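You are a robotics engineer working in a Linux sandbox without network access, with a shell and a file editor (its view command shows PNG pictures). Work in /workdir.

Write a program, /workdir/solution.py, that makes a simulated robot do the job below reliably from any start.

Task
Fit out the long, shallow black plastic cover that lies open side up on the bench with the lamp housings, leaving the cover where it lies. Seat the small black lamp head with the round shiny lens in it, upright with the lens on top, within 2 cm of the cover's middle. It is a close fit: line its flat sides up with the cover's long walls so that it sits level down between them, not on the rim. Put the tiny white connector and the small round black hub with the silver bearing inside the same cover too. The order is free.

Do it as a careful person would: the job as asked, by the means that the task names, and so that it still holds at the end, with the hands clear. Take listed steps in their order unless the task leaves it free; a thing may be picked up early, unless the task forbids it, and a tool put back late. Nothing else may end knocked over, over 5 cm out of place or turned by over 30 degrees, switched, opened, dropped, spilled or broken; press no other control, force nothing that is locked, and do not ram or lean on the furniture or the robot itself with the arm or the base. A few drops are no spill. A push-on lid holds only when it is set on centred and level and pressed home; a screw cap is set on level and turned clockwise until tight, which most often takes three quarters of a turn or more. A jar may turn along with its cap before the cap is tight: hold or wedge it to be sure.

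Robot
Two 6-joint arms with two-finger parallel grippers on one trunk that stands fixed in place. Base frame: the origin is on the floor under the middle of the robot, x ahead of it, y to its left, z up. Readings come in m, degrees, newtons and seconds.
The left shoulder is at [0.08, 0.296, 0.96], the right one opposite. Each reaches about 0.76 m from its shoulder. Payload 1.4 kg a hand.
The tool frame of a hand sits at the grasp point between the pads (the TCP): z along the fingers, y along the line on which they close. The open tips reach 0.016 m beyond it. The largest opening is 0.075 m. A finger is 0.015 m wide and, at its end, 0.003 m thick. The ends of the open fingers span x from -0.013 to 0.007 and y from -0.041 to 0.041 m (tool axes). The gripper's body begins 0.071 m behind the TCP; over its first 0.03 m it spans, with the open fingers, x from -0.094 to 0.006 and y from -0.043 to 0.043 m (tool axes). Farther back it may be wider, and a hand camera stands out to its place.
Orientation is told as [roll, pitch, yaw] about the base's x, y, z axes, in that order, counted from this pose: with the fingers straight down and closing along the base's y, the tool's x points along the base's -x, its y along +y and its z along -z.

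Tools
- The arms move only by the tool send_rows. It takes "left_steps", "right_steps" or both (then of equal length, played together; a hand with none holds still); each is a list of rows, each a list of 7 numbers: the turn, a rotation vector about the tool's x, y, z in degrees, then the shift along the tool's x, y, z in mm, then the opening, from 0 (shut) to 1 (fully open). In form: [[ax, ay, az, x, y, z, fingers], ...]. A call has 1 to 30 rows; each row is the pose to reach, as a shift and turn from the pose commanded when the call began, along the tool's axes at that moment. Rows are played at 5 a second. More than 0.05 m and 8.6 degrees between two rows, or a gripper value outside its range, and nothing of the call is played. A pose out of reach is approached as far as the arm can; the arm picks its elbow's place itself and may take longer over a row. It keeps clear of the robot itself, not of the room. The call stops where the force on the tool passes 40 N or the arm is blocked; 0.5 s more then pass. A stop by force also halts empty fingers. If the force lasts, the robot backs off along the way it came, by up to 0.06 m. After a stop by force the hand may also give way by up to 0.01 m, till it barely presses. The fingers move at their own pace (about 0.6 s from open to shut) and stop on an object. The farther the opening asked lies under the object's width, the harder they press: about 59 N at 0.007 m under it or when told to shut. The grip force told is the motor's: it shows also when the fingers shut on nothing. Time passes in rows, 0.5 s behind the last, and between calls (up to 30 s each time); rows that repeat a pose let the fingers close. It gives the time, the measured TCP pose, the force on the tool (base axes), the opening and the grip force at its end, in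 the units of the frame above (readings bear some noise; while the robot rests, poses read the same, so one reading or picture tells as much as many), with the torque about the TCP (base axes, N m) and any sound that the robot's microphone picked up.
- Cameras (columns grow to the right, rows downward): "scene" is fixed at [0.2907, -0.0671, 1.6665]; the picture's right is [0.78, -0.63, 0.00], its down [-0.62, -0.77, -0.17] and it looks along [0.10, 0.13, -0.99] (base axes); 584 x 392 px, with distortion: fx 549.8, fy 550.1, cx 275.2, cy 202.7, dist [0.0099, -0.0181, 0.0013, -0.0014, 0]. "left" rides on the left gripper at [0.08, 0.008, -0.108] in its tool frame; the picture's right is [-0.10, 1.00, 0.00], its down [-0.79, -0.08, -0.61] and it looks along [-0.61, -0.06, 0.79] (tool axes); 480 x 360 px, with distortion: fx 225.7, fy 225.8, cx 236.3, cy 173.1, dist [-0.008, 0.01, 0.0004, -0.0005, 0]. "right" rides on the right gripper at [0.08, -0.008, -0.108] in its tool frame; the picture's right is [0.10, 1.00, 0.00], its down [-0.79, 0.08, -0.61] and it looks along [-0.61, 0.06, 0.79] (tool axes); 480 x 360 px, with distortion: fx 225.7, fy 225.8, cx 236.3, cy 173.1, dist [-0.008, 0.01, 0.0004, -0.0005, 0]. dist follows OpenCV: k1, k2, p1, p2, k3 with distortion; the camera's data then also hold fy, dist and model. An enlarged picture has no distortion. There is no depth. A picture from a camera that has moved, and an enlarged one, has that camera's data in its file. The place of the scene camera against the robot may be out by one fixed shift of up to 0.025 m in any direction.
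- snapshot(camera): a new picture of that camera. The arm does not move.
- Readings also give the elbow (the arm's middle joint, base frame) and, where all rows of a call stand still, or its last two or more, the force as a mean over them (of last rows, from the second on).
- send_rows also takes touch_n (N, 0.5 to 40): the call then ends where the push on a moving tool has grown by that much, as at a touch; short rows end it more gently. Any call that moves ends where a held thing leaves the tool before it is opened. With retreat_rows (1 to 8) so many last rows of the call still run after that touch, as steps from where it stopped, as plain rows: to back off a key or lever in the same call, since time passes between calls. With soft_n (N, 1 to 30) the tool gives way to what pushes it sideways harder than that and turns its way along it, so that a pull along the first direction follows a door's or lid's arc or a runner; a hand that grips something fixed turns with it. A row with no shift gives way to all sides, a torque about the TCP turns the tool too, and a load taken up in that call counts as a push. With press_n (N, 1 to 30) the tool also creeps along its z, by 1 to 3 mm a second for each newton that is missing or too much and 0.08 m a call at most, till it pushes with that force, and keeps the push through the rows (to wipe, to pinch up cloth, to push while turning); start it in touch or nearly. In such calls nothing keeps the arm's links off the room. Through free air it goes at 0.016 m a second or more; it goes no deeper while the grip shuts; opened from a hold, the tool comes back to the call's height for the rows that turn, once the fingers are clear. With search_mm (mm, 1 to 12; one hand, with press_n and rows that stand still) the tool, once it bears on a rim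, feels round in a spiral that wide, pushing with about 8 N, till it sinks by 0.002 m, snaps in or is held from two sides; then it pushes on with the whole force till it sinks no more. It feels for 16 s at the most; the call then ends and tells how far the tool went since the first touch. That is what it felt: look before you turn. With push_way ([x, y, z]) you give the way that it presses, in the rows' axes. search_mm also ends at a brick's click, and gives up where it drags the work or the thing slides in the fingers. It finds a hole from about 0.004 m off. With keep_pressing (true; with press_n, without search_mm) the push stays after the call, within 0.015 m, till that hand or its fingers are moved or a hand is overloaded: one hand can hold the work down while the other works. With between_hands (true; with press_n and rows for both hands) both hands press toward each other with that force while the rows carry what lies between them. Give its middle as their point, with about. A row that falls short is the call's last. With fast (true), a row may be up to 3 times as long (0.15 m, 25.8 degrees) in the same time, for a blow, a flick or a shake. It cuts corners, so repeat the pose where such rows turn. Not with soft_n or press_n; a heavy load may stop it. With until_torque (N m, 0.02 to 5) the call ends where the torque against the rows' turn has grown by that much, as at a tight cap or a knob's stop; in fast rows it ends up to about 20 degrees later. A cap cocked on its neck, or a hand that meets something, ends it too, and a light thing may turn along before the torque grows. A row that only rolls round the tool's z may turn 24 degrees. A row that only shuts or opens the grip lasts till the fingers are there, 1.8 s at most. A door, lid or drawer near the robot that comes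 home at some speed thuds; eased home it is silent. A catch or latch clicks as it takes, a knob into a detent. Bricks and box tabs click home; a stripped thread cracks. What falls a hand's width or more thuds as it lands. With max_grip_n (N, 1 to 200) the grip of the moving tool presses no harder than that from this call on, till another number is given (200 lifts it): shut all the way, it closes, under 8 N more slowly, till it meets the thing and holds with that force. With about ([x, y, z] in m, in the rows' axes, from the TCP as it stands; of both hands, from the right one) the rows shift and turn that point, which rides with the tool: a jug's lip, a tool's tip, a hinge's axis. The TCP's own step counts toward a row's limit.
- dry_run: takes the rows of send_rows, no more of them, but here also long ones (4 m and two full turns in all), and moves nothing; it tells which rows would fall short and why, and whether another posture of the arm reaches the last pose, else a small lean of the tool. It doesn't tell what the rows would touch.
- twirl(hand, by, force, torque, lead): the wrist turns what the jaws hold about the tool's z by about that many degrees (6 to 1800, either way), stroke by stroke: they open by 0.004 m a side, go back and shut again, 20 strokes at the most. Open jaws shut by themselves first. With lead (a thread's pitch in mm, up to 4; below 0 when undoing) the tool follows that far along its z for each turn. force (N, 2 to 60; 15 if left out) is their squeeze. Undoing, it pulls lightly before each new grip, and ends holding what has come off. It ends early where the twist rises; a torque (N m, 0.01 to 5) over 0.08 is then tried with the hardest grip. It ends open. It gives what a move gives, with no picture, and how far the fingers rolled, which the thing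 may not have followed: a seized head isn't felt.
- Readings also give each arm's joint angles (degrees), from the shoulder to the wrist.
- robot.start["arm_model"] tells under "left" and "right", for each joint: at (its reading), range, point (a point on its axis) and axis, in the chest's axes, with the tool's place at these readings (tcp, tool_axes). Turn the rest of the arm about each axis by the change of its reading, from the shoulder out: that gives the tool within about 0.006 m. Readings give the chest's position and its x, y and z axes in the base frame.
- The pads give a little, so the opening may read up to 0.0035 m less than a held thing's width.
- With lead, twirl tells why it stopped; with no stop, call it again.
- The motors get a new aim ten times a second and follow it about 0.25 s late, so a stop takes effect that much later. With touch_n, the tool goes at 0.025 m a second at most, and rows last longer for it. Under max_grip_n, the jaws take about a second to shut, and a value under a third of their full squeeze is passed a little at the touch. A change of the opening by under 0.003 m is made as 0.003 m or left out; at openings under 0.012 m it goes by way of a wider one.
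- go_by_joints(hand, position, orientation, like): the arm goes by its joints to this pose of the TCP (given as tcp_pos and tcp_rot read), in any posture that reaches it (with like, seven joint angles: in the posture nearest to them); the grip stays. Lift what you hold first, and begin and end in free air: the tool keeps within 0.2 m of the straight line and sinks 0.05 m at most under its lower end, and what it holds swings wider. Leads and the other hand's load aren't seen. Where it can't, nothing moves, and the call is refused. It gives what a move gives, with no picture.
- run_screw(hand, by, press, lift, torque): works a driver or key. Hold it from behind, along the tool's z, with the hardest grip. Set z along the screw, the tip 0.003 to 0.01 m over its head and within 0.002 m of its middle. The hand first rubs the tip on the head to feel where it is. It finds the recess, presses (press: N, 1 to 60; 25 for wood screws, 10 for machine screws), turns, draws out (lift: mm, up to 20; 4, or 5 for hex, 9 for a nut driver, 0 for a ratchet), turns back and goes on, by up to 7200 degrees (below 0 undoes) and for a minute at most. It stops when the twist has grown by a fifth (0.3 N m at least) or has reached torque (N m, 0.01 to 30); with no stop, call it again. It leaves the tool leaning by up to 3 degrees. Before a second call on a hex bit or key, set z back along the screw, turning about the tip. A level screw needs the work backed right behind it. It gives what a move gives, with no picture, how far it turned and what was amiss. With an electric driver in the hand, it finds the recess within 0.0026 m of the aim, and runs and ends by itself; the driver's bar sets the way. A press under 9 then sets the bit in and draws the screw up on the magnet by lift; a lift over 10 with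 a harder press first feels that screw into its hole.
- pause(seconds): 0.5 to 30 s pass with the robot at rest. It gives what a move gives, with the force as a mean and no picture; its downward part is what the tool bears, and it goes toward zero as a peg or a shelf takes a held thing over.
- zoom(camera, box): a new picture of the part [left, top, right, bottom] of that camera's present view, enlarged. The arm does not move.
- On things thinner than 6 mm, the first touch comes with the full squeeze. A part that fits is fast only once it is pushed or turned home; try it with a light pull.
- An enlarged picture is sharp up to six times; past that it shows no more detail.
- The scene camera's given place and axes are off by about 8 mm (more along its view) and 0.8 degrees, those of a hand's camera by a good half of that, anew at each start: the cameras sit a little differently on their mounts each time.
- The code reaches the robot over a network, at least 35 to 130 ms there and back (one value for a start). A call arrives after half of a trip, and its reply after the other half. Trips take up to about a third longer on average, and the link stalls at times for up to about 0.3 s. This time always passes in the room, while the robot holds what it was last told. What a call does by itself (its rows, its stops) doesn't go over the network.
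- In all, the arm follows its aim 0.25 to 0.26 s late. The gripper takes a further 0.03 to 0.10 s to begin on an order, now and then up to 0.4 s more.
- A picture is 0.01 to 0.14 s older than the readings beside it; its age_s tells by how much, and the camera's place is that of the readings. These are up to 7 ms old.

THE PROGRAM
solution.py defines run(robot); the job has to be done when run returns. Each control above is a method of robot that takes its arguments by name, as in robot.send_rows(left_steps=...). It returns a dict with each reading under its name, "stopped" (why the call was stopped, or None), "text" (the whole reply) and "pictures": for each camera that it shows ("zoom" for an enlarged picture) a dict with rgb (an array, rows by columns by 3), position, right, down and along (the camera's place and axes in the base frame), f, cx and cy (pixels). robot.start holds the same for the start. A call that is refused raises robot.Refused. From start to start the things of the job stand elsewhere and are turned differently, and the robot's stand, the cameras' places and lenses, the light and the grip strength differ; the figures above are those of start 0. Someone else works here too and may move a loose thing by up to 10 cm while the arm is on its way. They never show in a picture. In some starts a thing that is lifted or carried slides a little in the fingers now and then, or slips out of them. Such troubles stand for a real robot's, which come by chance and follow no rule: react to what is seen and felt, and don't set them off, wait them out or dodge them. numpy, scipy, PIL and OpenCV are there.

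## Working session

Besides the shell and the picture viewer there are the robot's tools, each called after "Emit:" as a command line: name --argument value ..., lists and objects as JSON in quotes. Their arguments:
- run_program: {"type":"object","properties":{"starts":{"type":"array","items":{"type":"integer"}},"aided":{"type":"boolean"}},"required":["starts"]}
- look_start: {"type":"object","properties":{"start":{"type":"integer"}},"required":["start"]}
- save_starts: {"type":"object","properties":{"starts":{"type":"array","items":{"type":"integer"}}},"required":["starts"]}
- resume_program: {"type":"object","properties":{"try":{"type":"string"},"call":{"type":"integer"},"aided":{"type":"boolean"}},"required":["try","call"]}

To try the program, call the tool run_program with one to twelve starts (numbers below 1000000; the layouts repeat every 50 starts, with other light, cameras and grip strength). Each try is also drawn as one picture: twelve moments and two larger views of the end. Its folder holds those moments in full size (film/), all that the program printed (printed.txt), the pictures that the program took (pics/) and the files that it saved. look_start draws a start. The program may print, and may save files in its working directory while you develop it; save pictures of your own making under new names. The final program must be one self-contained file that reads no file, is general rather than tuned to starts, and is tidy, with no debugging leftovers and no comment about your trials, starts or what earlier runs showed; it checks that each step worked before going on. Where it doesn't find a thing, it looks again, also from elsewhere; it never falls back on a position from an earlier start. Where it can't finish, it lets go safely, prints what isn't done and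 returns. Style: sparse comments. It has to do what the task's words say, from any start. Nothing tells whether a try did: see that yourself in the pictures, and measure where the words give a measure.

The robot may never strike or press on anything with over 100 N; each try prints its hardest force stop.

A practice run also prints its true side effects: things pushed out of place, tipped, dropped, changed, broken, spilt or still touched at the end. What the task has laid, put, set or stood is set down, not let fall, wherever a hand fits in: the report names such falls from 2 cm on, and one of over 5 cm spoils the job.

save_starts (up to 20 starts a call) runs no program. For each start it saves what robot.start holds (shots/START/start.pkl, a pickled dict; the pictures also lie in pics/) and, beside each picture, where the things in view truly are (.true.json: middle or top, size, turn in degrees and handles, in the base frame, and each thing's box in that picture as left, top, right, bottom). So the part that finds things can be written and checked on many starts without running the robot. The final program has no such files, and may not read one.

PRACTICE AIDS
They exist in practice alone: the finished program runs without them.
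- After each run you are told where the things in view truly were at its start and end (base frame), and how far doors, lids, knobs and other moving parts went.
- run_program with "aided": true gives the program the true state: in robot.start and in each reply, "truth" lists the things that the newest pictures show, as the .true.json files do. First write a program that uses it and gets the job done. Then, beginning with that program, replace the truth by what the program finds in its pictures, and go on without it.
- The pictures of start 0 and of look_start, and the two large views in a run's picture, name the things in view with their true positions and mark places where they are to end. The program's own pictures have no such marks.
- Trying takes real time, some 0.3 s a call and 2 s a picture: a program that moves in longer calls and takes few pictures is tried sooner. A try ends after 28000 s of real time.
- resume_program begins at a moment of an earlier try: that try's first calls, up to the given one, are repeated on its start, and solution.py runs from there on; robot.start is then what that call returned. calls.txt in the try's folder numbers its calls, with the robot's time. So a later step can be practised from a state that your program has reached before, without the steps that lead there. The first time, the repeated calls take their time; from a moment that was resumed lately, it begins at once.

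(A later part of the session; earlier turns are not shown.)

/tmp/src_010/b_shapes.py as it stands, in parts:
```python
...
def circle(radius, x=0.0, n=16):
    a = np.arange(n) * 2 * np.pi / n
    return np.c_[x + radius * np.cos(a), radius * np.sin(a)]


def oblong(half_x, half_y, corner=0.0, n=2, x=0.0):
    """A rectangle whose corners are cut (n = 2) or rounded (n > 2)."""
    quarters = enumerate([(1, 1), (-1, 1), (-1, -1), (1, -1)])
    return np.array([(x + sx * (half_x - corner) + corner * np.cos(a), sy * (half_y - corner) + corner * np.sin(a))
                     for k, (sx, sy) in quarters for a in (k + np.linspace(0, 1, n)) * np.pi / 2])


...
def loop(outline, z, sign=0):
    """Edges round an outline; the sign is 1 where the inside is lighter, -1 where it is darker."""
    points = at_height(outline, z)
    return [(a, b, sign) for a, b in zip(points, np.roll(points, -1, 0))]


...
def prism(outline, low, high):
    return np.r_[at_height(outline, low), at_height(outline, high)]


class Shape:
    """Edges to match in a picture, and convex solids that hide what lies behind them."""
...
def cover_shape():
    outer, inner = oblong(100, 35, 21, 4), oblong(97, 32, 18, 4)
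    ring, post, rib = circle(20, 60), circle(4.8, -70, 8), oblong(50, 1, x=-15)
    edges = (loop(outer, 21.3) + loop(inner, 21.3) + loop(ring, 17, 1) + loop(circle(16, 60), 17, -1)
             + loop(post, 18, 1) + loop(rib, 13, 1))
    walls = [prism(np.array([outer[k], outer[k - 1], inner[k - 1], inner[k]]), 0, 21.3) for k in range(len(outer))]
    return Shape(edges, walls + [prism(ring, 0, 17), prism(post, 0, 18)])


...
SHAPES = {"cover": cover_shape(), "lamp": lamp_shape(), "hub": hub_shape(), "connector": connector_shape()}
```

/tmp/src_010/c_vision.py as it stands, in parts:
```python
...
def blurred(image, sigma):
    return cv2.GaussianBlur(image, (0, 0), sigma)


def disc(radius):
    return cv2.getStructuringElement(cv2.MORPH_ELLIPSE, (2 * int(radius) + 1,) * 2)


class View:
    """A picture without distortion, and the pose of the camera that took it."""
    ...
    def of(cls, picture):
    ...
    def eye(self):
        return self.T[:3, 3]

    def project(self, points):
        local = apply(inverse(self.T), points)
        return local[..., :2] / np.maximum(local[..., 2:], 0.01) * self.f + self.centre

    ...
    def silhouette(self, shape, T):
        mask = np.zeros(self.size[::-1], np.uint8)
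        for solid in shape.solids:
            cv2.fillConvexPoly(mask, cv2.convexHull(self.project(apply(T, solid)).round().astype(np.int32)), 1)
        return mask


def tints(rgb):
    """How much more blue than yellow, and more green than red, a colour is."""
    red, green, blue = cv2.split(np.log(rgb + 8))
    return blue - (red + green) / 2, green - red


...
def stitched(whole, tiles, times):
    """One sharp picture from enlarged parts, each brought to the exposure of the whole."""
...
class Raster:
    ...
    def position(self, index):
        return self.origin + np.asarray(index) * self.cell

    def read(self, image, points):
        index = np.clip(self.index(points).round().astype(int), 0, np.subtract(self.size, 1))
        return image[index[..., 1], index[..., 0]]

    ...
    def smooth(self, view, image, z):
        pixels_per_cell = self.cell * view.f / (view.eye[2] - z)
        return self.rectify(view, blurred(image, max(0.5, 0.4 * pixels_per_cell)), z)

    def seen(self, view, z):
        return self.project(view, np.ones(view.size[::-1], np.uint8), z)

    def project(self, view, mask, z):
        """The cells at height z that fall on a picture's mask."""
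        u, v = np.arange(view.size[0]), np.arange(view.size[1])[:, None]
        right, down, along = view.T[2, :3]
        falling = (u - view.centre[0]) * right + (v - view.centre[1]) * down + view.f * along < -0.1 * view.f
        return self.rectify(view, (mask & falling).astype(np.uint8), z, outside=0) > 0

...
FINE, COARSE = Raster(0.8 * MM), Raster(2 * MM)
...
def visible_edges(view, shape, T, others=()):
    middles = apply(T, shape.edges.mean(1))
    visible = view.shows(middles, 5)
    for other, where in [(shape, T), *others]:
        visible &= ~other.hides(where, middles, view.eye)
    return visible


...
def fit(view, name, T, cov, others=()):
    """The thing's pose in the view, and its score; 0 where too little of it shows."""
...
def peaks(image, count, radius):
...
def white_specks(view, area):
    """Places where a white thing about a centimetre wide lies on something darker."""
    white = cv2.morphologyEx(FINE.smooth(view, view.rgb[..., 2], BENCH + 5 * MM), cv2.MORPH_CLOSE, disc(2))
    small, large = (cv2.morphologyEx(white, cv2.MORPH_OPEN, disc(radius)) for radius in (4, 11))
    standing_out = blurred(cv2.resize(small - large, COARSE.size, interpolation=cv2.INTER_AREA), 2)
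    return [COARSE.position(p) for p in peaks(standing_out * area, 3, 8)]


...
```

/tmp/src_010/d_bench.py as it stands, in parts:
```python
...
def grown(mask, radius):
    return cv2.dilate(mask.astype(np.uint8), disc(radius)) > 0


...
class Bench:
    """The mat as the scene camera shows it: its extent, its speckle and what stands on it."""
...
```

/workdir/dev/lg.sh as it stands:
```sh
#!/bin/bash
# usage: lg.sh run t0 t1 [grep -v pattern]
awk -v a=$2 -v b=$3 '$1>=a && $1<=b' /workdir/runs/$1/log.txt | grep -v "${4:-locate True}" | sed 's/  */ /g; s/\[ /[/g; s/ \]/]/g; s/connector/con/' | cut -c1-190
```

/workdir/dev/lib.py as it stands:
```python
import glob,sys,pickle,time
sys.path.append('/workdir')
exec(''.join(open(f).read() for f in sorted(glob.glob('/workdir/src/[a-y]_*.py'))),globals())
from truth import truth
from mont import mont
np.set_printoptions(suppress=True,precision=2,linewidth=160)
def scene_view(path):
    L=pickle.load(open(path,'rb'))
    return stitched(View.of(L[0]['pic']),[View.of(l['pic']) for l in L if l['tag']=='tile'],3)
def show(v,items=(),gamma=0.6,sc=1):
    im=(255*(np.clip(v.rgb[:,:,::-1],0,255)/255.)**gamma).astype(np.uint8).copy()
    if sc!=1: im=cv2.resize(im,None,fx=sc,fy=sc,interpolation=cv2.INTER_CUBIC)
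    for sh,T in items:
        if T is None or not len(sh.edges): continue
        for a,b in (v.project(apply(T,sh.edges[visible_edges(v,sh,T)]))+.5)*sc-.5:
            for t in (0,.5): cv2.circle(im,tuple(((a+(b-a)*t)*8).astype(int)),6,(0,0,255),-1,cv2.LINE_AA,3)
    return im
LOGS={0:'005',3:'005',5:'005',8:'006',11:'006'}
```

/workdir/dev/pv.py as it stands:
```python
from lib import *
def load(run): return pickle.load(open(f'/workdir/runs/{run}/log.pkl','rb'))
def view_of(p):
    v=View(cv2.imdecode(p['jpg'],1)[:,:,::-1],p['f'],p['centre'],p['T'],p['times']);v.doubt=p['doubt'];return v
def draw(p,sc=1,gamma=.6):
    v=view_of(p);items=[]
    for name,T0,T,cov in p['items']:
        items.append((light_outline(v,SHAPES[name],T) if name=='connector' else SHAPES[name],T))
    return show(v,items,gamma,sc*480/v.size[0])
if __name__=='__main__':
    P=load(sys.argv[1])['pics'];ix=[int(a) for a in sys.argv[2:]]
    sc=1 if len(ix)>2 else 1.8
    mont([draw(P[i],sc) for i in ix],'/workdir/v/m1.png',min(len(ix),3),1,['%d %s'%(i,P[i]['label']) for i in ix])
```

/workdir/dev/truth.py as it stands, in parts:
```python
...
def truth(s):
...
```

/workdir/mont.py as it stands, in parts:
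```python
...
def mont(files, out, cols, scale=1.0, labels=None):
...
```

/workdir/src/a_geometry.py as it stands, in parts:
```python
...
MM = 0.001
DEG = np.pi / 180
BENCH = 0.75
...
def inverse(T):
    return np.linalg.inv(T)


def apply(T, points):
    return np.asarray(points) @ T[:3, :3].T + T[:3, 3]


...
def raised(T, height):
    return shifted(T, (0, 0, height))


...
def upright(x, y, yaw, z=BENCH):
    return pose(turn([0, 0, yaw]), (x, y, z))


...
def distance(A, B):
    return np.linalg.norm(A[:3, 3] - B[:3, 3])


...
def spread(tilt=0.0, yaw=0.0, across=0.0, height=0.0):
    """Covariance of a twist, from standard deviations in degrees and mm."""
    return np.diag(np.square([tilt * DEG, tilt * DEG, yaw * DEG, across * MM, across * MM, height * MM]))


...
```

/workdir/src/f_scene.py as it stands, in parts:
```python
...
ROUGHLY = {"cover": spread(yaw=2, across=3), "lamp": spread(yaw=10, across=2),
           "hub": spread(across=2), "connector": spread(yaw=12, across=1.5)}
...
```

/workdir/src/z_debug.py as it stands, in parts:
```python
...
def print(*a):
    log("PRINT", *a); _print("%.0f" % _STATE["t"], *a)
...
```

```bash
cd /workdir; dev/lg.sh 011_start1 82 100 | sed 's/moved/mv/' | cut -c1-165; dev/lg.sh 011_start18 205 218.5 "xxx" | cut -c1-165
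```

```text
 82.6 jaws 0 0.0105 22.6
 82.6 fit #5 con 0.54 [469.7 -168.3 -1.1] r[-0.2 2.4 126.] mv [0.1 1.2 -1.3] | true [450. -145.] yaw -58.0 tilt 1 z [1. 7.]
 82.6 fit #6 con 0.59 [470.6 -168.8 -2.9] r[-0.2 2.4 126.] mv [1.1 0.7 -3.2] | true [450. -145.] yaw -58.0 tilt 1 z [1. 7.]
 82.6 grip [7.4 -0. 17.2] in cover [-132.7 -24.3 0.2] r[-0.2 2.4 104.]
 84.7 move #57 r [468.4 -173.7 56.5] r[0. -15. -54.1] miss [0.8 -0.1 1.9] [0.2 -0.4 -0.1] open 10.5 F [-0.3, -0.3, -0.7]
 84.7 fit #7 con 0.47 [467.5 -170.2 37.7] r[-0.1 -0.3 125.7] mv [-0. 1.4 -1.3] | true [449. -148.] yaw -59.0 tilt 2 z [39. 46.]
 84.7 fit #8 con 0.52 [468.5 -170.8 35.7] r[-0.1 -0.3 125.7] mv [1. 0.8 -3.2] | true [449. -148.] yaw -59.0 tilt 2 z [39. 46.]
 84.7 grip [7.4 -0. 17.2] in cover [-135.4 -25.5 38.9] r[-0.1 -0.3 103.6]
 86.9 move #60 r [500.9 -138.4 56.5] r[0. -15. -53.6] miss [0.2 1.6 0.7] [0.2 0.1 0.3] open 10.5 F [-5.5, -2.4, 0.0]
 86.9 fit #9 con 0.54 [500.7 -134.5 38.2] r[-0. -0.1 126.4] mv [0.2 1.5 -1.1] | true [481. -112.] yaw -58.0 tilt 2 z [40. 46.] rel [-92.1 1.6 43.]
 86.9 fit #10 con 0.60 [501.7 -135.1 35.8] r[-0. -0.1 126.4] mv [1.2 0.8 -3.5] | true [481. -112.] yaw -58.0 tilt 2 z [40. 46.] rel [-92.1 1.6 43.]
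 86.9 grip [7.4 -0. 17.2] in cover [-91.4 -4.9 39.3] r[-0. -0.1 104.3]
 89.2 move #63 r [533.3 -101.9 56.5] r[0. -15. -52.] miss [0.7 0.3 1.3] [0. -0.2 0.1] open 10.5 F [-5.7, -3.8, 0.0]
 89.2 fit #11 con 0.58 [533. -98.5 38.1] r[-0.3 0.3 128.1] mv [0.2 0.8 -0.4] | true [513. -76.] yaw -56.0 tilt 2 z [39. 46.] rel [-48.9 23. 42.]
 89.2 fit #12 con 0.59 [533.5 -98.3 35.7] r[-0.3 0.3 128.1] mv [0.8 1. -2.9] | true [513. -76.] yaw -56.0 tilt 2 z [39. 46.] rel [-48.9 23. 42.]
 89.2 grip [7.4 -0. 17.2] in cover [-47.8 16.9 38.5] r[-0.3 0.3 106.1]
 89.2 fit #13 cover 0.78 [584.2 -97.3 0.5] r[-0.1 -0.1 22.1] mv [0.8 -0.2 0.5] | true [567. -79.] yaw 22.0 tilt 0 z [0. 22.]
 89.2 fit #14 con 0.58 [532.7 -98.5 37.6] r[-0.2 0.2 128.1] mv [0.2 0.8 -0.5] | true [513. -76.] yaw -56.0 tilt 2 z [39. 46.] rel [-48.9 23. 42.]
 89.2 fit #15 con 0.60 [533.1 -98. 35.5] r[-0.2 0.2 128.1] mv [0.6 1.3 -2.6] | true [513. -76.] yaw -56.0 tilt 2 z [39. 46.] rel [-48.9 23. 42.]
 89.2 grip [7.4 -0. 17.2] in cover [-48.4 17.4 38.1] r[-0.2 0.2 106.1]
 92.8 move #68 r [533.6 -102. 35.5] r[0.2 -15.2 -51.9] miss [0.3 0.9 3.] [0.1 -0.3 -0.] open 10.5 F [3.1, 1.3, 3.2]
 92.8 fit #16 cover 0.83 [584.1 -97. 0.4] r[-0.1 -0.1 21.9] mv [0.7 0.1 0.4] | true [567. -79.] yaw 22.0 tilt 0 z [0. 22.]
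 92.8 fit #17 con 0.57 [532.6 -98.7 20.4] r[-0.4 0.2 128.1] mv [0.4 0.6 0.2] | true [513. -76.] yaw -56.0 tilt 2 z [21. 28.] rel [-48.9 23. 25.]
 92.8 fit #18 con 0.61 [533.1 -98.2 17.5] r[-0.4 0.2 128.1] mv [0.9 1. -2.8] | true [513. -76.] yaw -56.0 tilt 2 z [21. 28.] rel [-48.9 23. 25.]
 92.8 grip [7.4 -0. 17.2] in cover [-48.6 17.2 20.2] r[-0.4 0.2 106.2]
 95.2 move #71 r [533.4 -101.8 20.] r[0.5 -15.2 -52.] miss [1.7 0.3 13.2] [0.1 -0.4 -0.1] open 10.5 F [-0.8, -0.5, 5.0]
 95.2 fit #19 cover 0.84 [584. -97.1 0.] r[-0. -0. 21.9] mv [0.6 0. 0.] | true [567. -79.] yaw 22.0 tilt 0 z [0. 22.]
 95.2 fit #20 con 0.55 [534.6 -99.2 16.6] r[-0.9 0.4 128.1] mv [0.9 -0. 1.1] | true [514. -76.] yaw -53.0 tilt 18 z [16. 28.] rel [-48. 22.6 22.]
 95.2 fit #21 con 0.61 [533.9 -98.7 19.5] r[-0.9 0.4 128.1] mv [0.1 0.5 4.] | true [514. -76.] yaw -53.0 tilt 18 z [16. 28.] rel [-48. 22.6 22.]
 95.2 grip [7.4 -0. 17.2] in cover [-47.2 16.8 15.4] r[-0.9 0.4 106.2]
 97.5 move #74 r [533.4 -101.9 17.5] r[0.9 -15.4 -52.1] miss [2.4 0.7 11.3] [0.2 -0.3 -0.] open 10.5 F [0.4, 0.0, 4.6]
 97.5 fit #22 cover 0.85 [584.1 -96.7 0.1] r[-0. -0.1 21.9] mv [0.7 0.4 0.1] | true [567. -79.] yaw 22.0 tilt 0 z [0. 22.]
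 97.5 fit #23 con 0.37 [534.6 -97.9 9.5] r[-1.3 0.4 128.1] mv [0.1 1.1 -0.6] | true [515. -76.] yaw -51.0 tilt 33 z [12. 27.] rel [-47.1 22.3 19.]
 97.5 fit #24 con 0.60 [533.1 -97.2 17.6] r[-1.3 0.4 128.1] mv [-1.4 1.8 7.5] | true [515. -76.] yaw -51.0 tilt 33 z [12. 27.] rel [-47.1 22.3 19.]
 97.5 grip [7.7 0.2 9.4] in cover [-47.2 18.6 17.6] r[-1.3 0.4 106.2]
 97.5 sink short 14.6
 99.5 move #77 r [534.9 -103.4 43.] r[0. -15. -52.2] miss [-0.2 0. -1.5] [-0. 0.3 0.1] open 10.5 F [-6.3, -2.4, 0.7]
 99.5 fit #25 cover 0.81 [584.3 -97.1 0.3] r[-0.1 -0.2 21.8] mv [0.8 0.1 0.3] | true [567. -79.] yaw 22.0 tilt 0 z [0. 22.]
 99.5 fit #26 con 0.54 [530.8 -97. 28.9] r[0.3 -0.2 128.] mv [-0.4 0.4 -0.9] | true [513. -77.] yaw -52.0 tilt 34 z [24. 39.] rel [-49.3 22.1 32.]
 99.5 fit #27 con 0.52 [532.2 -98.4 26.5] r[0.3 -0.2 128.] mv [1. -0.9 -3.2] | true [513. -77.] yaw -52.0 tilt 34 z [24. 39.] rel [-49.3 22.1 32.]
 99.5 grip [7.7 0.2 9.4] in cover [-49. 19.2 29.8] r[0.3 -0.2 106.2]
 207.5 move #187 r [530.6 -119.7 82.7] r[0. -25. 14.5] miss [-0.3 -0.8 -2.9] [-0.3 0.2 -0.1] open 55.6 F [5.5, 2.1, -1.8]
 207.5 locate True -1 shift [1.2 -0.3 0.5] turn [0. 0.1 0.] sd [0.2 0.2 0.2 0.5 0.4 0.4]
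 207.5 fit #77 lamp 0.58 [535.1 -119.5 35.5] r[-0.2 0.3 14.4] moved [0.6 0.5 0.1] | true [528. -114.] yaw -165.0 tilt 0 z [36. 92.] rel [12.9 -2.2 64.]
 207.5 fit #78 lamp 0.69 [536.1 -120.3 36.1] r[-0.2 0.3 14.4] moved [1.5 -0.3 0.7] | true [528. -114.] yaw -165.0 tilt 0 z [36. 92.] rel [12.9 -2.2 64.]
 207.5 grip [14.2 -0.6 41.9] in cover [11.8 -1.9 36.1] r[-0.2 0.3 -0.1]
 207.5 locate True -1 shift [-0.1 0. -0.] turn [0. -0. -0.] sd [0.2 0.2 0.2 0.4 0.4 0.4]
 207.5 fit #79 cover 0.61 [524.9 -122.5 0.2] r[-0. -0.1 14.] moved [0.7 -1.1 0.2] | true [515. -115.] yaw 14.0 tilt 0 z [0. 22.]
 207.5 fit #80 lamp 0.64 [536. -119.8 35.] r[-0.1 0.4 14.6] moved [0.3 -0.2 -0.9] | true [528. -114.] yaw -165.0 tilt 0 z [36. 92.] rel [12.9 -2.2 64.]
 207.5 fit #81 lamp 0.68 [536.9 -119.4 34.5] r[-0.1 0.4 14.6] moved [1.2 0.2 -1.4] | true [528. -114.] yaw -165.0 tilt 0 z [36. 92.] rel [12.9 -2.2 64.]
 207.5 grip [14.2 -0.6 41.9] in cover [11.3 -0.6 35.9] r[-0.1 0.4 0.5]
 210.2 trim [-1.3 0.2 -3.9]
 210.2 locate True -1 shift [-0.1 -0.6 0.3] turn [0.1 0. -0.2] sd [0.2 0.2 0.2 0.5 0.4 0.4]
 210.2 fit #82 cover 0.53 [526. -121.5 0.4] r[-0. -0.2 14.3] moved [1.8 -0.2 0.4] | true [515. -115.] yaw 14.0 tilt 0 z [0. 22.]
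 210.2 fit #83 lamp 0.71 [531.4 -120.2 34.7] r[0.2 1.3 14.9] moved [0.3 0.2 -0.2] | true [524. -114.] yaw -165.0 tilt 1 z [34. 92.] rel [9. -1.2 63.]
 210.2 fit #84 lamp 0.69 [532.9 -120.1 33.1] r[0.2 1.3 14.9] moved [1.8 0.4 -1.8] | true [524. -114.] yaw -165.0 tilt 1 z [34. 92.] rel [9. -1.2 63.]
 210.2 grip [14.2 -0.6 41.9] in cover [5.9 -0.5 34.9] r[0.2 1.3 0.5]
 211.9 trim [3.9 1.5 -2.9]
 211.9 locate True -1 shift [1.2 -0.7 -0.2] turn [0. -0.3 -0.1] sd [0.2 0.2 0.2 0.5 0.4 0.4]
 211.9 fit #85 cover 0.58 [525.3 -121.9 0.1] r[-0.1 -0.1 14.5] moved [1.1 -0.6 0.1] | true [515. -115.] yaw 14.0 tilt 0 z [0. 22.]
 211.9 fit #86 lamp 0.72 [536.9 -118.1 36.9] r[0.4 0. 14.9] moved [0.4 0. -0.3] | true [529. -112.] yaw -165.0 tilt 0 z [37. 93.] rel [14.3 -0.5 65.]
 211.9 fit #87 lamp 0.69 [538. -117.8 35.6] r[0.4 0. 14.9] moved [1.5 0.4 -1.6] | true [529. -112.] yaw -165.0 tilt 0 z [37. 93.] rel [14.3 -0.5 65.]
 211.9 grip [14.2 -0.6 41.9] in cover [12.1 0.4 37.2] r[0.4 0. 0.4]
 213.8 trim [-1.9 -0.9 -5.2]
 213.8 locate True -1 shift [-0.3 0.8 -0.] turn [-0.1 -0.1 -0.1] sd [0.2 0.2 0.2 0.5 0.4 0.4]
 213.8 fit #88 cover 0.55 [524.9 -125.1 -0.9] r[-0.2 0.3 14.8] moved [0.7 -3.7 -0.9] | true [515. -115.] yaw 14.0 tilt 0 z [0. 22.]
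 213.8 fit #89 lamp 0.69 [533.7 -118.1 37.2] r[0.5 0.3 15.] moved [0.2 0.2 -0.3] | true [526. -113.] yaw -165.0 tilt 1 z [36. 93.] rel [11.2 -0.7 64.]
 213.8 fit #90 lamp 0.68 [535.4 -117.9 35.8] r[0.5 0.3 15.] moved [1.8 0.4 -1.7] | true [526. -113.] yaw -165.0 tilt 1 z [36. 93.] rel [11.2 -0.7 64.]
 213.8 grip [14.2 -0.6 41.9] in cover [9.7 2.7 37.5] r[0.5 0.3 0.1]
 215.6 trim [1.1 -2.5 -5.5]
 215.6 locate True -1 shift [0.1 -0.8 -0.5] turn [-0.2 0.1 -0.] sd [0.2 0.2 0.2 0.5 0.4 0.4]
 215.6 fit #91 cover 0.63 [524.7 -125.1 -0.3] r[-0.3 0.1 14.4] moved [0.4 -3.7 -0.3] | true [515. -115.] yaw 14.0 tilt 0 z [0. 22.]
 215.6 fit #92 lamp 0.64 [535.2 -121.5 36.5] r[-0.3 0.3 14.6] moved [0.2 -0.3 -0.6] | true [527. -116.] yaw -165.0 tilt 1 z [36. 93.] rel [11.4 -3.9 64.]
 215.6 fit #93 lamp 0.69 [537. -120.9 35.3] r[-0.3 0.3 14.6] moved [1.9 0.3 -1.9] | true [527. -116.] yaw -165.0 tilt 1 z [36. 93.] rel [11.4 -3.9 64.]
 215.6 grip [14.2 -0.6 41.9] in cover [10.7 -0.7 37.1] r[-0.3 0.3 0.]
 218.1 move #204 r [529.5 -121.1 61.] r[-0.3 -24.7 14.8] miss [-0.4 1.2 1.5] [-0.1 -0. 0.2] open 55.6 F [0.6, -0.7, 1.3]
 218.1 locate True -1 shift [1.2 -2.1 0.6] turn [-0.3 0.1 -0.4] sd [0.2 0.2 0.2 0.4 0.4 0.4]
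 218.1 fit #94 cover 0.71 [525. -121.7 0.1] r[0. -0. 14.2] moved [0.8 -0.3 0.1] | true [515. -115.] yaw 14.0 tilt 0 z [0. 22.]
 218.1 fit #95 lamp 0.67 [534.9 -122.8 17.9] r[-0.7 0.4 14.5] moved [-0. 0.1 -0.8] | true [527. -116.] yaw -166.0 tilt 1 z [18. 75.] rel [11.4 -3.9 46.]
 218.1 fit #96 lamp 0.67 [535.7 -123. 17.3] r[-0.7 0.4 14.5] moved [0.8 -0.1 -1.3] | true [527. -116.] yaw -166.0 tilt 1 z [18. 75.] rel [11.4 -3.9 46.]
 218.1 grip [14.2 -0.6 41.9] in cover [9.5 -3.9 18.6] r[-0.7 0.4 0.1]
```

```bash
cd /workdir/dev; cat > t7.py <<'E'
from pv import *
P=load('011_start18')['pics'];ims=[]
for i in (85,91):
    p=P[i];v=view_of(p);name,T0,T,cov=p['items'][0]
    class S:
        def __init__(s,solids): s.solids=solids;s.faces=[np.unique(ConvexHull(q).equations.round(6),axis=0) for q in solids]
        hides=Shape.hides
    oth=[(S(a),W) for a,W in p['others']]
    im=show(v,[],.45,2.6)
    for TT,col in ((T0,(0,255,0)),(T,(0,0,255))):
        sh=SHAPES['cover']
        for a,b in (v.project(apply(TT,sh.edges[visible_edges(v,sh,TT,oth)]))+.5)*2.6-.5:
            cv2.circle(im,tuple(((a+b)*4).astype(int)),10,col,-1,cv2.LINE_AA,3)
    ims.append(im[:700,250:1000])
mont(ims,'/workdir/v/m1.png',2,1)
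E
python t7.py
```

```text
(no output)
```

View /workdir/v/m1.png

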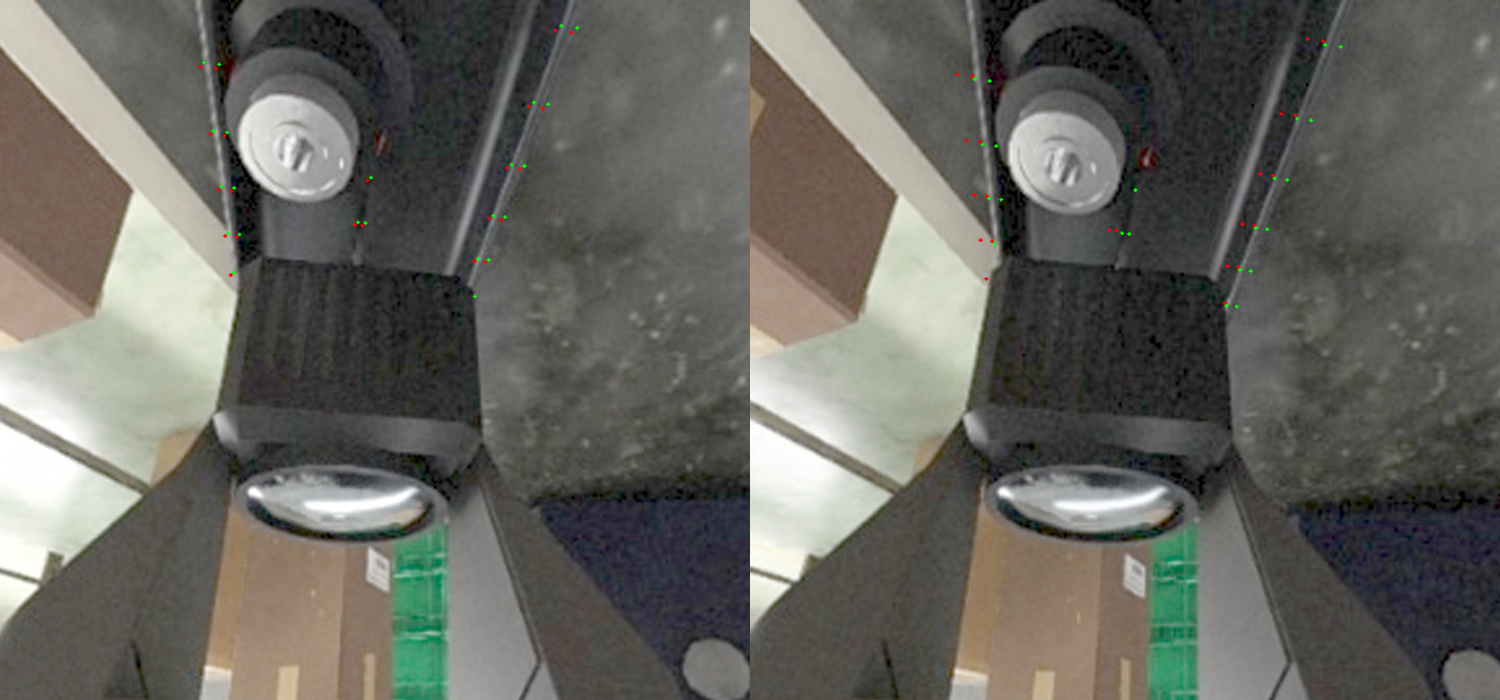

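```bash
cd /workdir/dev; cat > t8.py <<'E'
from pv import *
from multiprocessing import Pool
class S:
    def __init__(s,solids): s.solids=solids;s.faces=[np.unique(ConvexHull(q).equations.round(6),axis=0) for q in solids]
    hides=Shape.hides
def rim(d): return oblong(100-d,35-d,21-d,4)
def model(loops,rib=1,contrast=.04):
    outer, inner = rim(0),rim(3)
    ring, post, ribo = circle(20, 60), circle(4.8, -70, 8), oblong(50, 1, x=-15)
    e=sum((loop(rim(d),z,s) for d,z,s in loops),[])+loop(ring, 17, 1) + loop(circle(16, 60), 17, -1)+ loop(post, 18, 1) + loop(ribo, 13, 1)*rib
    walls = [prism(np.array([outer[k], outer[k - 1], inner[k - 1], inner[k]]), 0, 20.5) for k in range(len(outer))]
    return Shape(e, walls + [prism(ring, 0, 17), prism(post, 0, 18)],contrast=contrast)
M={'A':model([(0,21.3,0),(3,21.3,0)]),
   'B':model([(0.5,21.7,1),(2.5,21.7,-1)]),
   'C':model([(0,21.3,0),(2.5,21.7,-1)]),
   'D':model([(0,21.3,0),(0.5,21.7,1),(2.5,21.7,-1)]),
   'E':model([(0.3,21.5,0),(2.4,21.7,0)]),
   'F':model([(0.3,21.5,0),(2.4,21.7,-1)],2),
   'G':model([(0.3,21.5,0),(2.0,22,-1)]),
   }
def one(p):
    v=view_of(p);name,T0,T,cov=p['items'][0];oth=[(S(a),W) for a,W in p['others']];o=[]
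    for k,sh in M.items():
        SHAPES['cover']=sh
        T,s=fit(v,'cover',T0,spread(tilt=.3,yaw=.5,across=3,height=.7),oth)
        o.append([*((inverse(T0)@T)[:2,3]*1000),s])
    return o
if __name__=='__main__':
  for run in sys.argv[1:]:
    P=[p for p in load(run)['pics'] if p['items'] and p['items'][0][0]=='cover' and p['doubt'][3,3]<1e-6][::2]
    R=np.array(Pool(4).map(one,P))
    print(run,len(P),' | '.join('%s y%.1f/%.1f x%.1f s%.2f/%.2f'%(k,np.median(abs(R[:,i,1])),abs(R[:,i,1]).max(),abs(R[:,i,0]).max(),np.median(R[:,i,2]),R[:,i,2].min()) for i,k in enumerate(M)))
E
nproc; OMP_NUM_THREADS=1 python t8.py 011_start18 011_start8 011_start1 011_start3
```

```text
2
011_start18 9 A y0.7/3.9 x2.9 s0.73/0.58 | B y1.0/2.0 x8.1 s0.55/0.35 | C y0.7/1.5 x9.7 s0.66/0.53 | D y0.7/1.5 x6.9 s0.54/0.42 | E y1.3/1.9 x3.8 s0.75/0.56 | F y1.2/2.0 x8.5 s0.64/0.52 | G y1.5/1.9 x8.5 s0.66/0.53
011_start8 15 A y0.7/2.5 x9.2 s0.71/0.58 | B y0.7/2.0 x11.7 s0.56/0.35 | C y0.6/2.3 x10.9 s0.67/0.47 | D y0.7/1.7 x6.4 s0.58/0.43 | E y0.9/2.1 x7.2 s0.73/0.60 | F y1.1/2.3 x11.1 s0.62/0.48 | G y1.0/2.5 x10.5 s0.67/0.48
011_start1 17 A y0.4/2.5 x4.2 s0.84/0.65 | B y0.3/8.3 x5.7 s0.57/0.24 | C y0.4/1.1 x2.7 s0.84/0.55 | D y0.1/1.5 x2.7 s0.62/0.36 | E y0.5/2.3 x3.2 s0.85/0.66 | F y0.3/2.5 x10.0 s0.83/0.46 | G y0.7/1.7 x1.2 s0.85/0.55
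011_start3 2 A y0.6/0.8 x1.1 s0.88/0.86 | B y0.5/0.6 x0.6 s0.62/0.61 | C y0.6/0.8 x1.2 s0.88/0.86 | D y0.3/0.4 x1.1 s0.68/0.68 | E y0.6/0.7 x1.0 s0.88/0.87 | F y0.4/0.6 x1.0 s0.88/0.86 | G y0.8/0.9 x1.1 s0.88/0.87
```

```bash
cd /workdir; python - <<'E'
def sub(path, old, new):
    s=open(path).read(); assert s.count(old)==1,(path,old,s.count(old)); open(path,'w').write(s.replace(old,new))
sub('src/b_shapes.py','''    edges = (loop(outer, 21.3) + loop(inner, 21.3) + loop(ring, 17, 1) + loop(circle(16, 60), 17, -1)
             + loop(post, 18, 1) + loop(rib, 13, 1))
    walls = [prism(np.array([outer[k], outer[k - 1], inner[k - 1], inner[k]]), 0, 21.3) for k in range(len(outer))]''',
'''    edges = (loop(outer, 21.3) + loop(oblong(97.5, 32.5, 18.5, 4), 21.7, -1) + loop(ring, 17, 1)
             + loop(circle(16, 60), 17, -1) + loop(post, 18, 1) + loop(rib, 13, 1))
    walls = [prism(np.array([outer[k], outer[k - 1], inner[k - 1], inner[k]]), 0, 20.5) for k in range(len(outer))]''')
E
cd dev; cat > t9.py <<'E'
from pv import *
def whiteness(v,T):
    m=v.silhouette(SHAPES['connector'],T)>0
    ring=grown(m,max(2,.004*v.f/distance(v.T,T)))&~grown(m,1)
    if m.sum()<5: return 0,0,0
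    b=v.rgb[...,2]
    return np.percentile(b[m],40),np.median(b[ring]),np.median(tints(v.rgb)[0][m])
for run,ix in [('011_start3',[0,5,10,12,13,17,20,26]),('010_start3',[0]),('011_start1',[0]),('011_start8',[0])]:
    L=load(run);P=L['pics'];M=L['maps'][0]
    mat=np.unpackbits(M['mat']).reshape(COARSE.size[::-1])>0
    for i in ix:
        v=view_of(P[i]);
        if v.eye[2]>1.4: v.T=raised(v.T,{'3':.0099,'1':.0215,'8':0.005}[run[-1]])
        elif v.times==2:
            print('hand view pose unlocated')
        vb=View(v.rgb[...,[2,2,2]],v.f,v.centre,v.T,v.times)
        area=grown(mat,15)&COARSE.seen(v,BENCH)
        for n in('lamp','hub'): area&=~grown(COARSE.project(v,v.silhouette(SHAPES[n],M['things'][n])>0,BENCH+.006),1)
        o=''
        matb=np.median(COARSE.smooth(v,v.rgb[...,2],BENCH)[mat&area])
        for xy in white_specks(v,area):
            r=[max((fit(w,'connector',upright(*xy,y*DEG),ROUGHLY['connector']) for y in range(0,180,30)),key=lambda a:a[1]) for w in(v,vb)]
            o+=' | (%d,%d) %.2f %.2f in%d out%d t%.2f'%(*xy*1000,r[0][1],r[1][1],*whiteness(v,r[1][0]))
        print(run,i,'mat%d'%matb,o)
E
python t9.py
```

```text
011_start3 0 mat24  | (372,-103) 0.49 0.52 in115 out63 t0.03 | (550,-165) 0.36 0.37 in75 out46 t-0.11 | (246,18) 0.29 0.29 in84 out47 t-0.13
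011_start3 5 mat25  | (356,-97) 0.46 0.49 in143 out71 t0.04 | (550,-165) 0.36 0.36 in77 out48 t-0.11 | (246,18) 0.29 0.28 in89 out55 t-0.13
011_start3 10 mat25  | (550,-165) 0.36 0.36 in77 out48 t-0.11 | (246,18) 0.29 0.29 in89 out60 t-0.13 | (352,124) 0.36 0.38 in45 out13 t-0.17
hand view pose unlocated
011_start3 12 mat35  | (550,-109) 0.39 0.41 in87 out64 t-0.12 | (582,-83) 0.23 0.23 in104 out76 t-0.11 | (564,-99) 0.35 0.37 in83 out67 t-0.11
hand view pose unlocated
011_start3 13 mat33  | (564,-130) 0.45 0.47 in75 out35 t-0.15 | (448,-211) 0.44 0.47 in115 out31 t-0.13 | (576,-118) 0.45 0.46 in94 out38 t-0.14
011_start3 17 mat25  | (550,-165) 0.36 0.36 in78 out48 t-0.11 | (246,18) 0.29 0.29 in89 out62 t-0.13 | (234,30) 0.29 0.29 in84 out55 t-0.14
hand view pose unlocated
011_start3 20 mat32  | (564,-128) 0.43 0.44 in71 out35 t-0.14 | (451,-213) 0.47 0.49 in110 out28 t-0.13 | (576,-115) 0.43 0.44 in94 out39 t-0.14
hand view pose unlocated
011_start3 26 mat36  | (562,-99) 0.36 0.37 in93 out71 t-0.12 | (580,-83) 0.21 0.22 in110 out80 t-0.11 | (548,-109) 0.38 0.40 in89 out62 t-0.13
010_start3 0 mat24  | (372,-103) 0.49 0.51 in115 out63 t0.04 | (550,-165) 0.36 0.37 in75 out47 t-0.11 | (246,18) 0.29 0.29 in84 out60 t-0.13
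011_start1 0 mat28  | (465,-172) 0.74 0.75 in171 out21 t-0.04 | (200,60) 0.25 0.24 in72 out58 t-0.21 | (608,-138) 0.37 0.38 in73 out29 t-0.17
011_start8 0 mat50  | (760,103) 0.34 0.34 in232 out152 t0.01 | (400,-41) 0.69 0.70 in155 out34 t-0.02 | (746,95) 0.34 0.34 in193 out118 t0.02
```

```bash
cd /workdir/dev; cat > t9.py <<'E'
from pv import *
def specks(view, area, mat, k):
    red,_,blue=cv2.split(FINE.smooth(view, view.rgb, BENCH + 5 * MM))
    m=cv2.resize(mat.astype(np.uint8),FINE.size)>0
    red,blue=red/np.median(red[m]),blue/np.median(blue[m])
    white = cv2.morphologyEx(blue-k*np.maximum(red-blue,0), cv2.MORPH_CLOSE, disc(2))
    small, large = (cv2.morphologyEx(white, cv2.MORPH_OPEN, disc(radius)) for radius in (4, 11))
    so = blurred(cv2.resize(small - large, COARSE.size, interpolation=cv2.INTER_AREA), 2)
    return [(COARSE.position(p),so[p[1],p[0]]) for p in peaks(so * area, 3, 8)]
for run,ix in [('011_start3',[0,5,10,13,20]),('011_start1',[0]),('011_start8',[0]),('011_start18',[0])]:
    L=load(run);P=L['pics'];M=L['maps'][0]
    mat=np.unpackbits(M['mat']).reshape(COARSE.size[::-1])>0
    for i in ix:
        v=view_of(P[i]);
        if v.eye[2]>1.4: v.T=raised(v.T,{'3':.0099,'1':.0215,'8':0.005}[run[-1]])
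        area=grown(mat,15)&COARSE.seen(v,BENCH)
        for n in('lamp','hub'): area&=~grown(COARSE.project(v,v.silhouette(SHAPES[n],M['things'][n])>0,BENCH+.006),1)
        print(run,i,' || '.join(' '.join('(%d,%d) %.2f'%(*xy*1000,s) for xy,s in specks(v,area,mat&area,k)) for k in (0,2)))
for s in range(40):
    TR=truth(s);st=pickle.load(open(f'../shots/{s}/start.pkl','rb'));v=stitched(View.of(st['pictures']['scene']),[],3)
    b=Bench(v);area=grown(b.mat,15)&COARSE.seen(v,BENCH)
    for n in('lamp','hub'): area&=~grown(COARSE.project(v,v.silhouette(SHAPES[n],upright(*TR[n]['centre'][:2],0))>0,BENCH+.006),15)
    o=[]
    for k in (0,2):
        r=specks(v,area,b.mat&area,k);t=[q for xy,q in r if np.linalg.norm(xy-TR['connector']['centre'][:2])<.04];f=[q for xy,q in r if np.linalg.norm(xy-TR['connector']['centre'][:2])>=.04]
        o.append('%.1f/%.1f'%(max(t,default=0),max(f,default=0)))
    print(s,*o,end=' | ')
E
python t9.py
```

```text
011_start3 0 (372,-103) 1.69 (550,-165) 1.35 (246,18) 1.29 || (372,-103) 2.09 (548,-167) 1.35 (348,124) 1.24
011_start3 5 (356,-97) 1.91 (550,-165) 1.35 (246,18) 1.34 || (356,-97) 2.15 (550,-167) 1.34 (372,148) 1.22
011_start3 10 (550,-165) 1.34 (246,18) 1.32 (352,124) 1.22 || (550,-167) 1.30 (352,124) 1.21 (372,146) 1.21
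011_start3 13 (564,-130) 1.67 (448,-211) 1.60 (576,-118) 1.50 || (560,-134) 1.87 (448,-211) 1.72 (436,-200) 1.27
011_start3 20 (564,-128) 1.70 (451,-213) 1.69 (576,-115) 1.44 || (562,-130) 1.97 (448,-211) 1.76 (574,-118) 1.19
011_start1 0 (465,-172) 4.59 (200,60) 1.32 (608,-138) 1.30 || (465,-172) 4.63 (370,109) 1.18 (608,-138) 1.12
011_start8 0 (760,103) 2.84 (400,-41) 2.19 (746,95) 2.18 || (760,103) 2.84 (400,-41) 2.20 (746,95) 2.18
011_start18 0 (368,-60) 2.50 (770,76) 2.03 (341,122) 1.10 || (368,-60) 2.52 (770,76) 2.03 (341,122) 1.12
0 2.2/0.9 2.6/1.3 | 1 4.1/1.6 4.1/1.3 | 2 2.9/1.1 2.9/0.9 | 3 1.7/1.3 2.5/1.2 | 4 0.0/3.8 0.0/3.8 | 5 2.3/1.5 3.3/1.4 | 6 2.6/3.5 2.7/3.5 | 7 2.7/1.3 3.2/0.8 | 8 2.7/2.2 2.8/2.2 | 9 3.6/1.4 3.7/1.5 | 10 2.1/1.4 2.9/1.4 | 11 0.0/2.8 2.1/2.8 | 12 4.6/2.4 4.6/2.2 | 13 3.4/1.7 3.4/1.0 | 14 3.5/1.5 3.5/1.3 | 15 2.7/2.9 2.7/2.9 | 16 1.8/1.1 2.7/0.9 | 17 4.7/2.3 4.8/2.0 | 18 2.8/2.1 2.9/2.1 | 19 1.5/1.1 2.3/1.1 | 20 2.7/2.2 2.8/2.2 | 21 2.7/1.1 2.9/1.1 | 22 2.1/1.0 2.2/1.1 | 23 3.9/1.4 4.0/1.3 | 24 2.7/1.2 2.8/0.9 | 25 2.7/2.2 2.8/2.2 | 26 1.5/0.9 1.5/0.9 | 27 3.2/0.9 3.2/0.9 | 28 3.1/0.9 3.1/0.9 | 29 2.5/1.4 2.5/1.4 | 30 3.6/1.8 3.7/1.7 | 31 0.0/3.6 1.7/3.6 | 32 3.0/2.2 3.1/2.2 | 33 3.3/1.1 3.3/1.0 | 34 2.8/0.8 2.8/0.9 | 35 3.2/1.6 3.3/1.2 | 36 3.1/1.7 3.2/1.5 | 37 2.8/1.9 3.0/1.9 | 38 2.7/2.0 2.7/2.0 | 39 0.0/0.9 0.0/0.9 | 
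```

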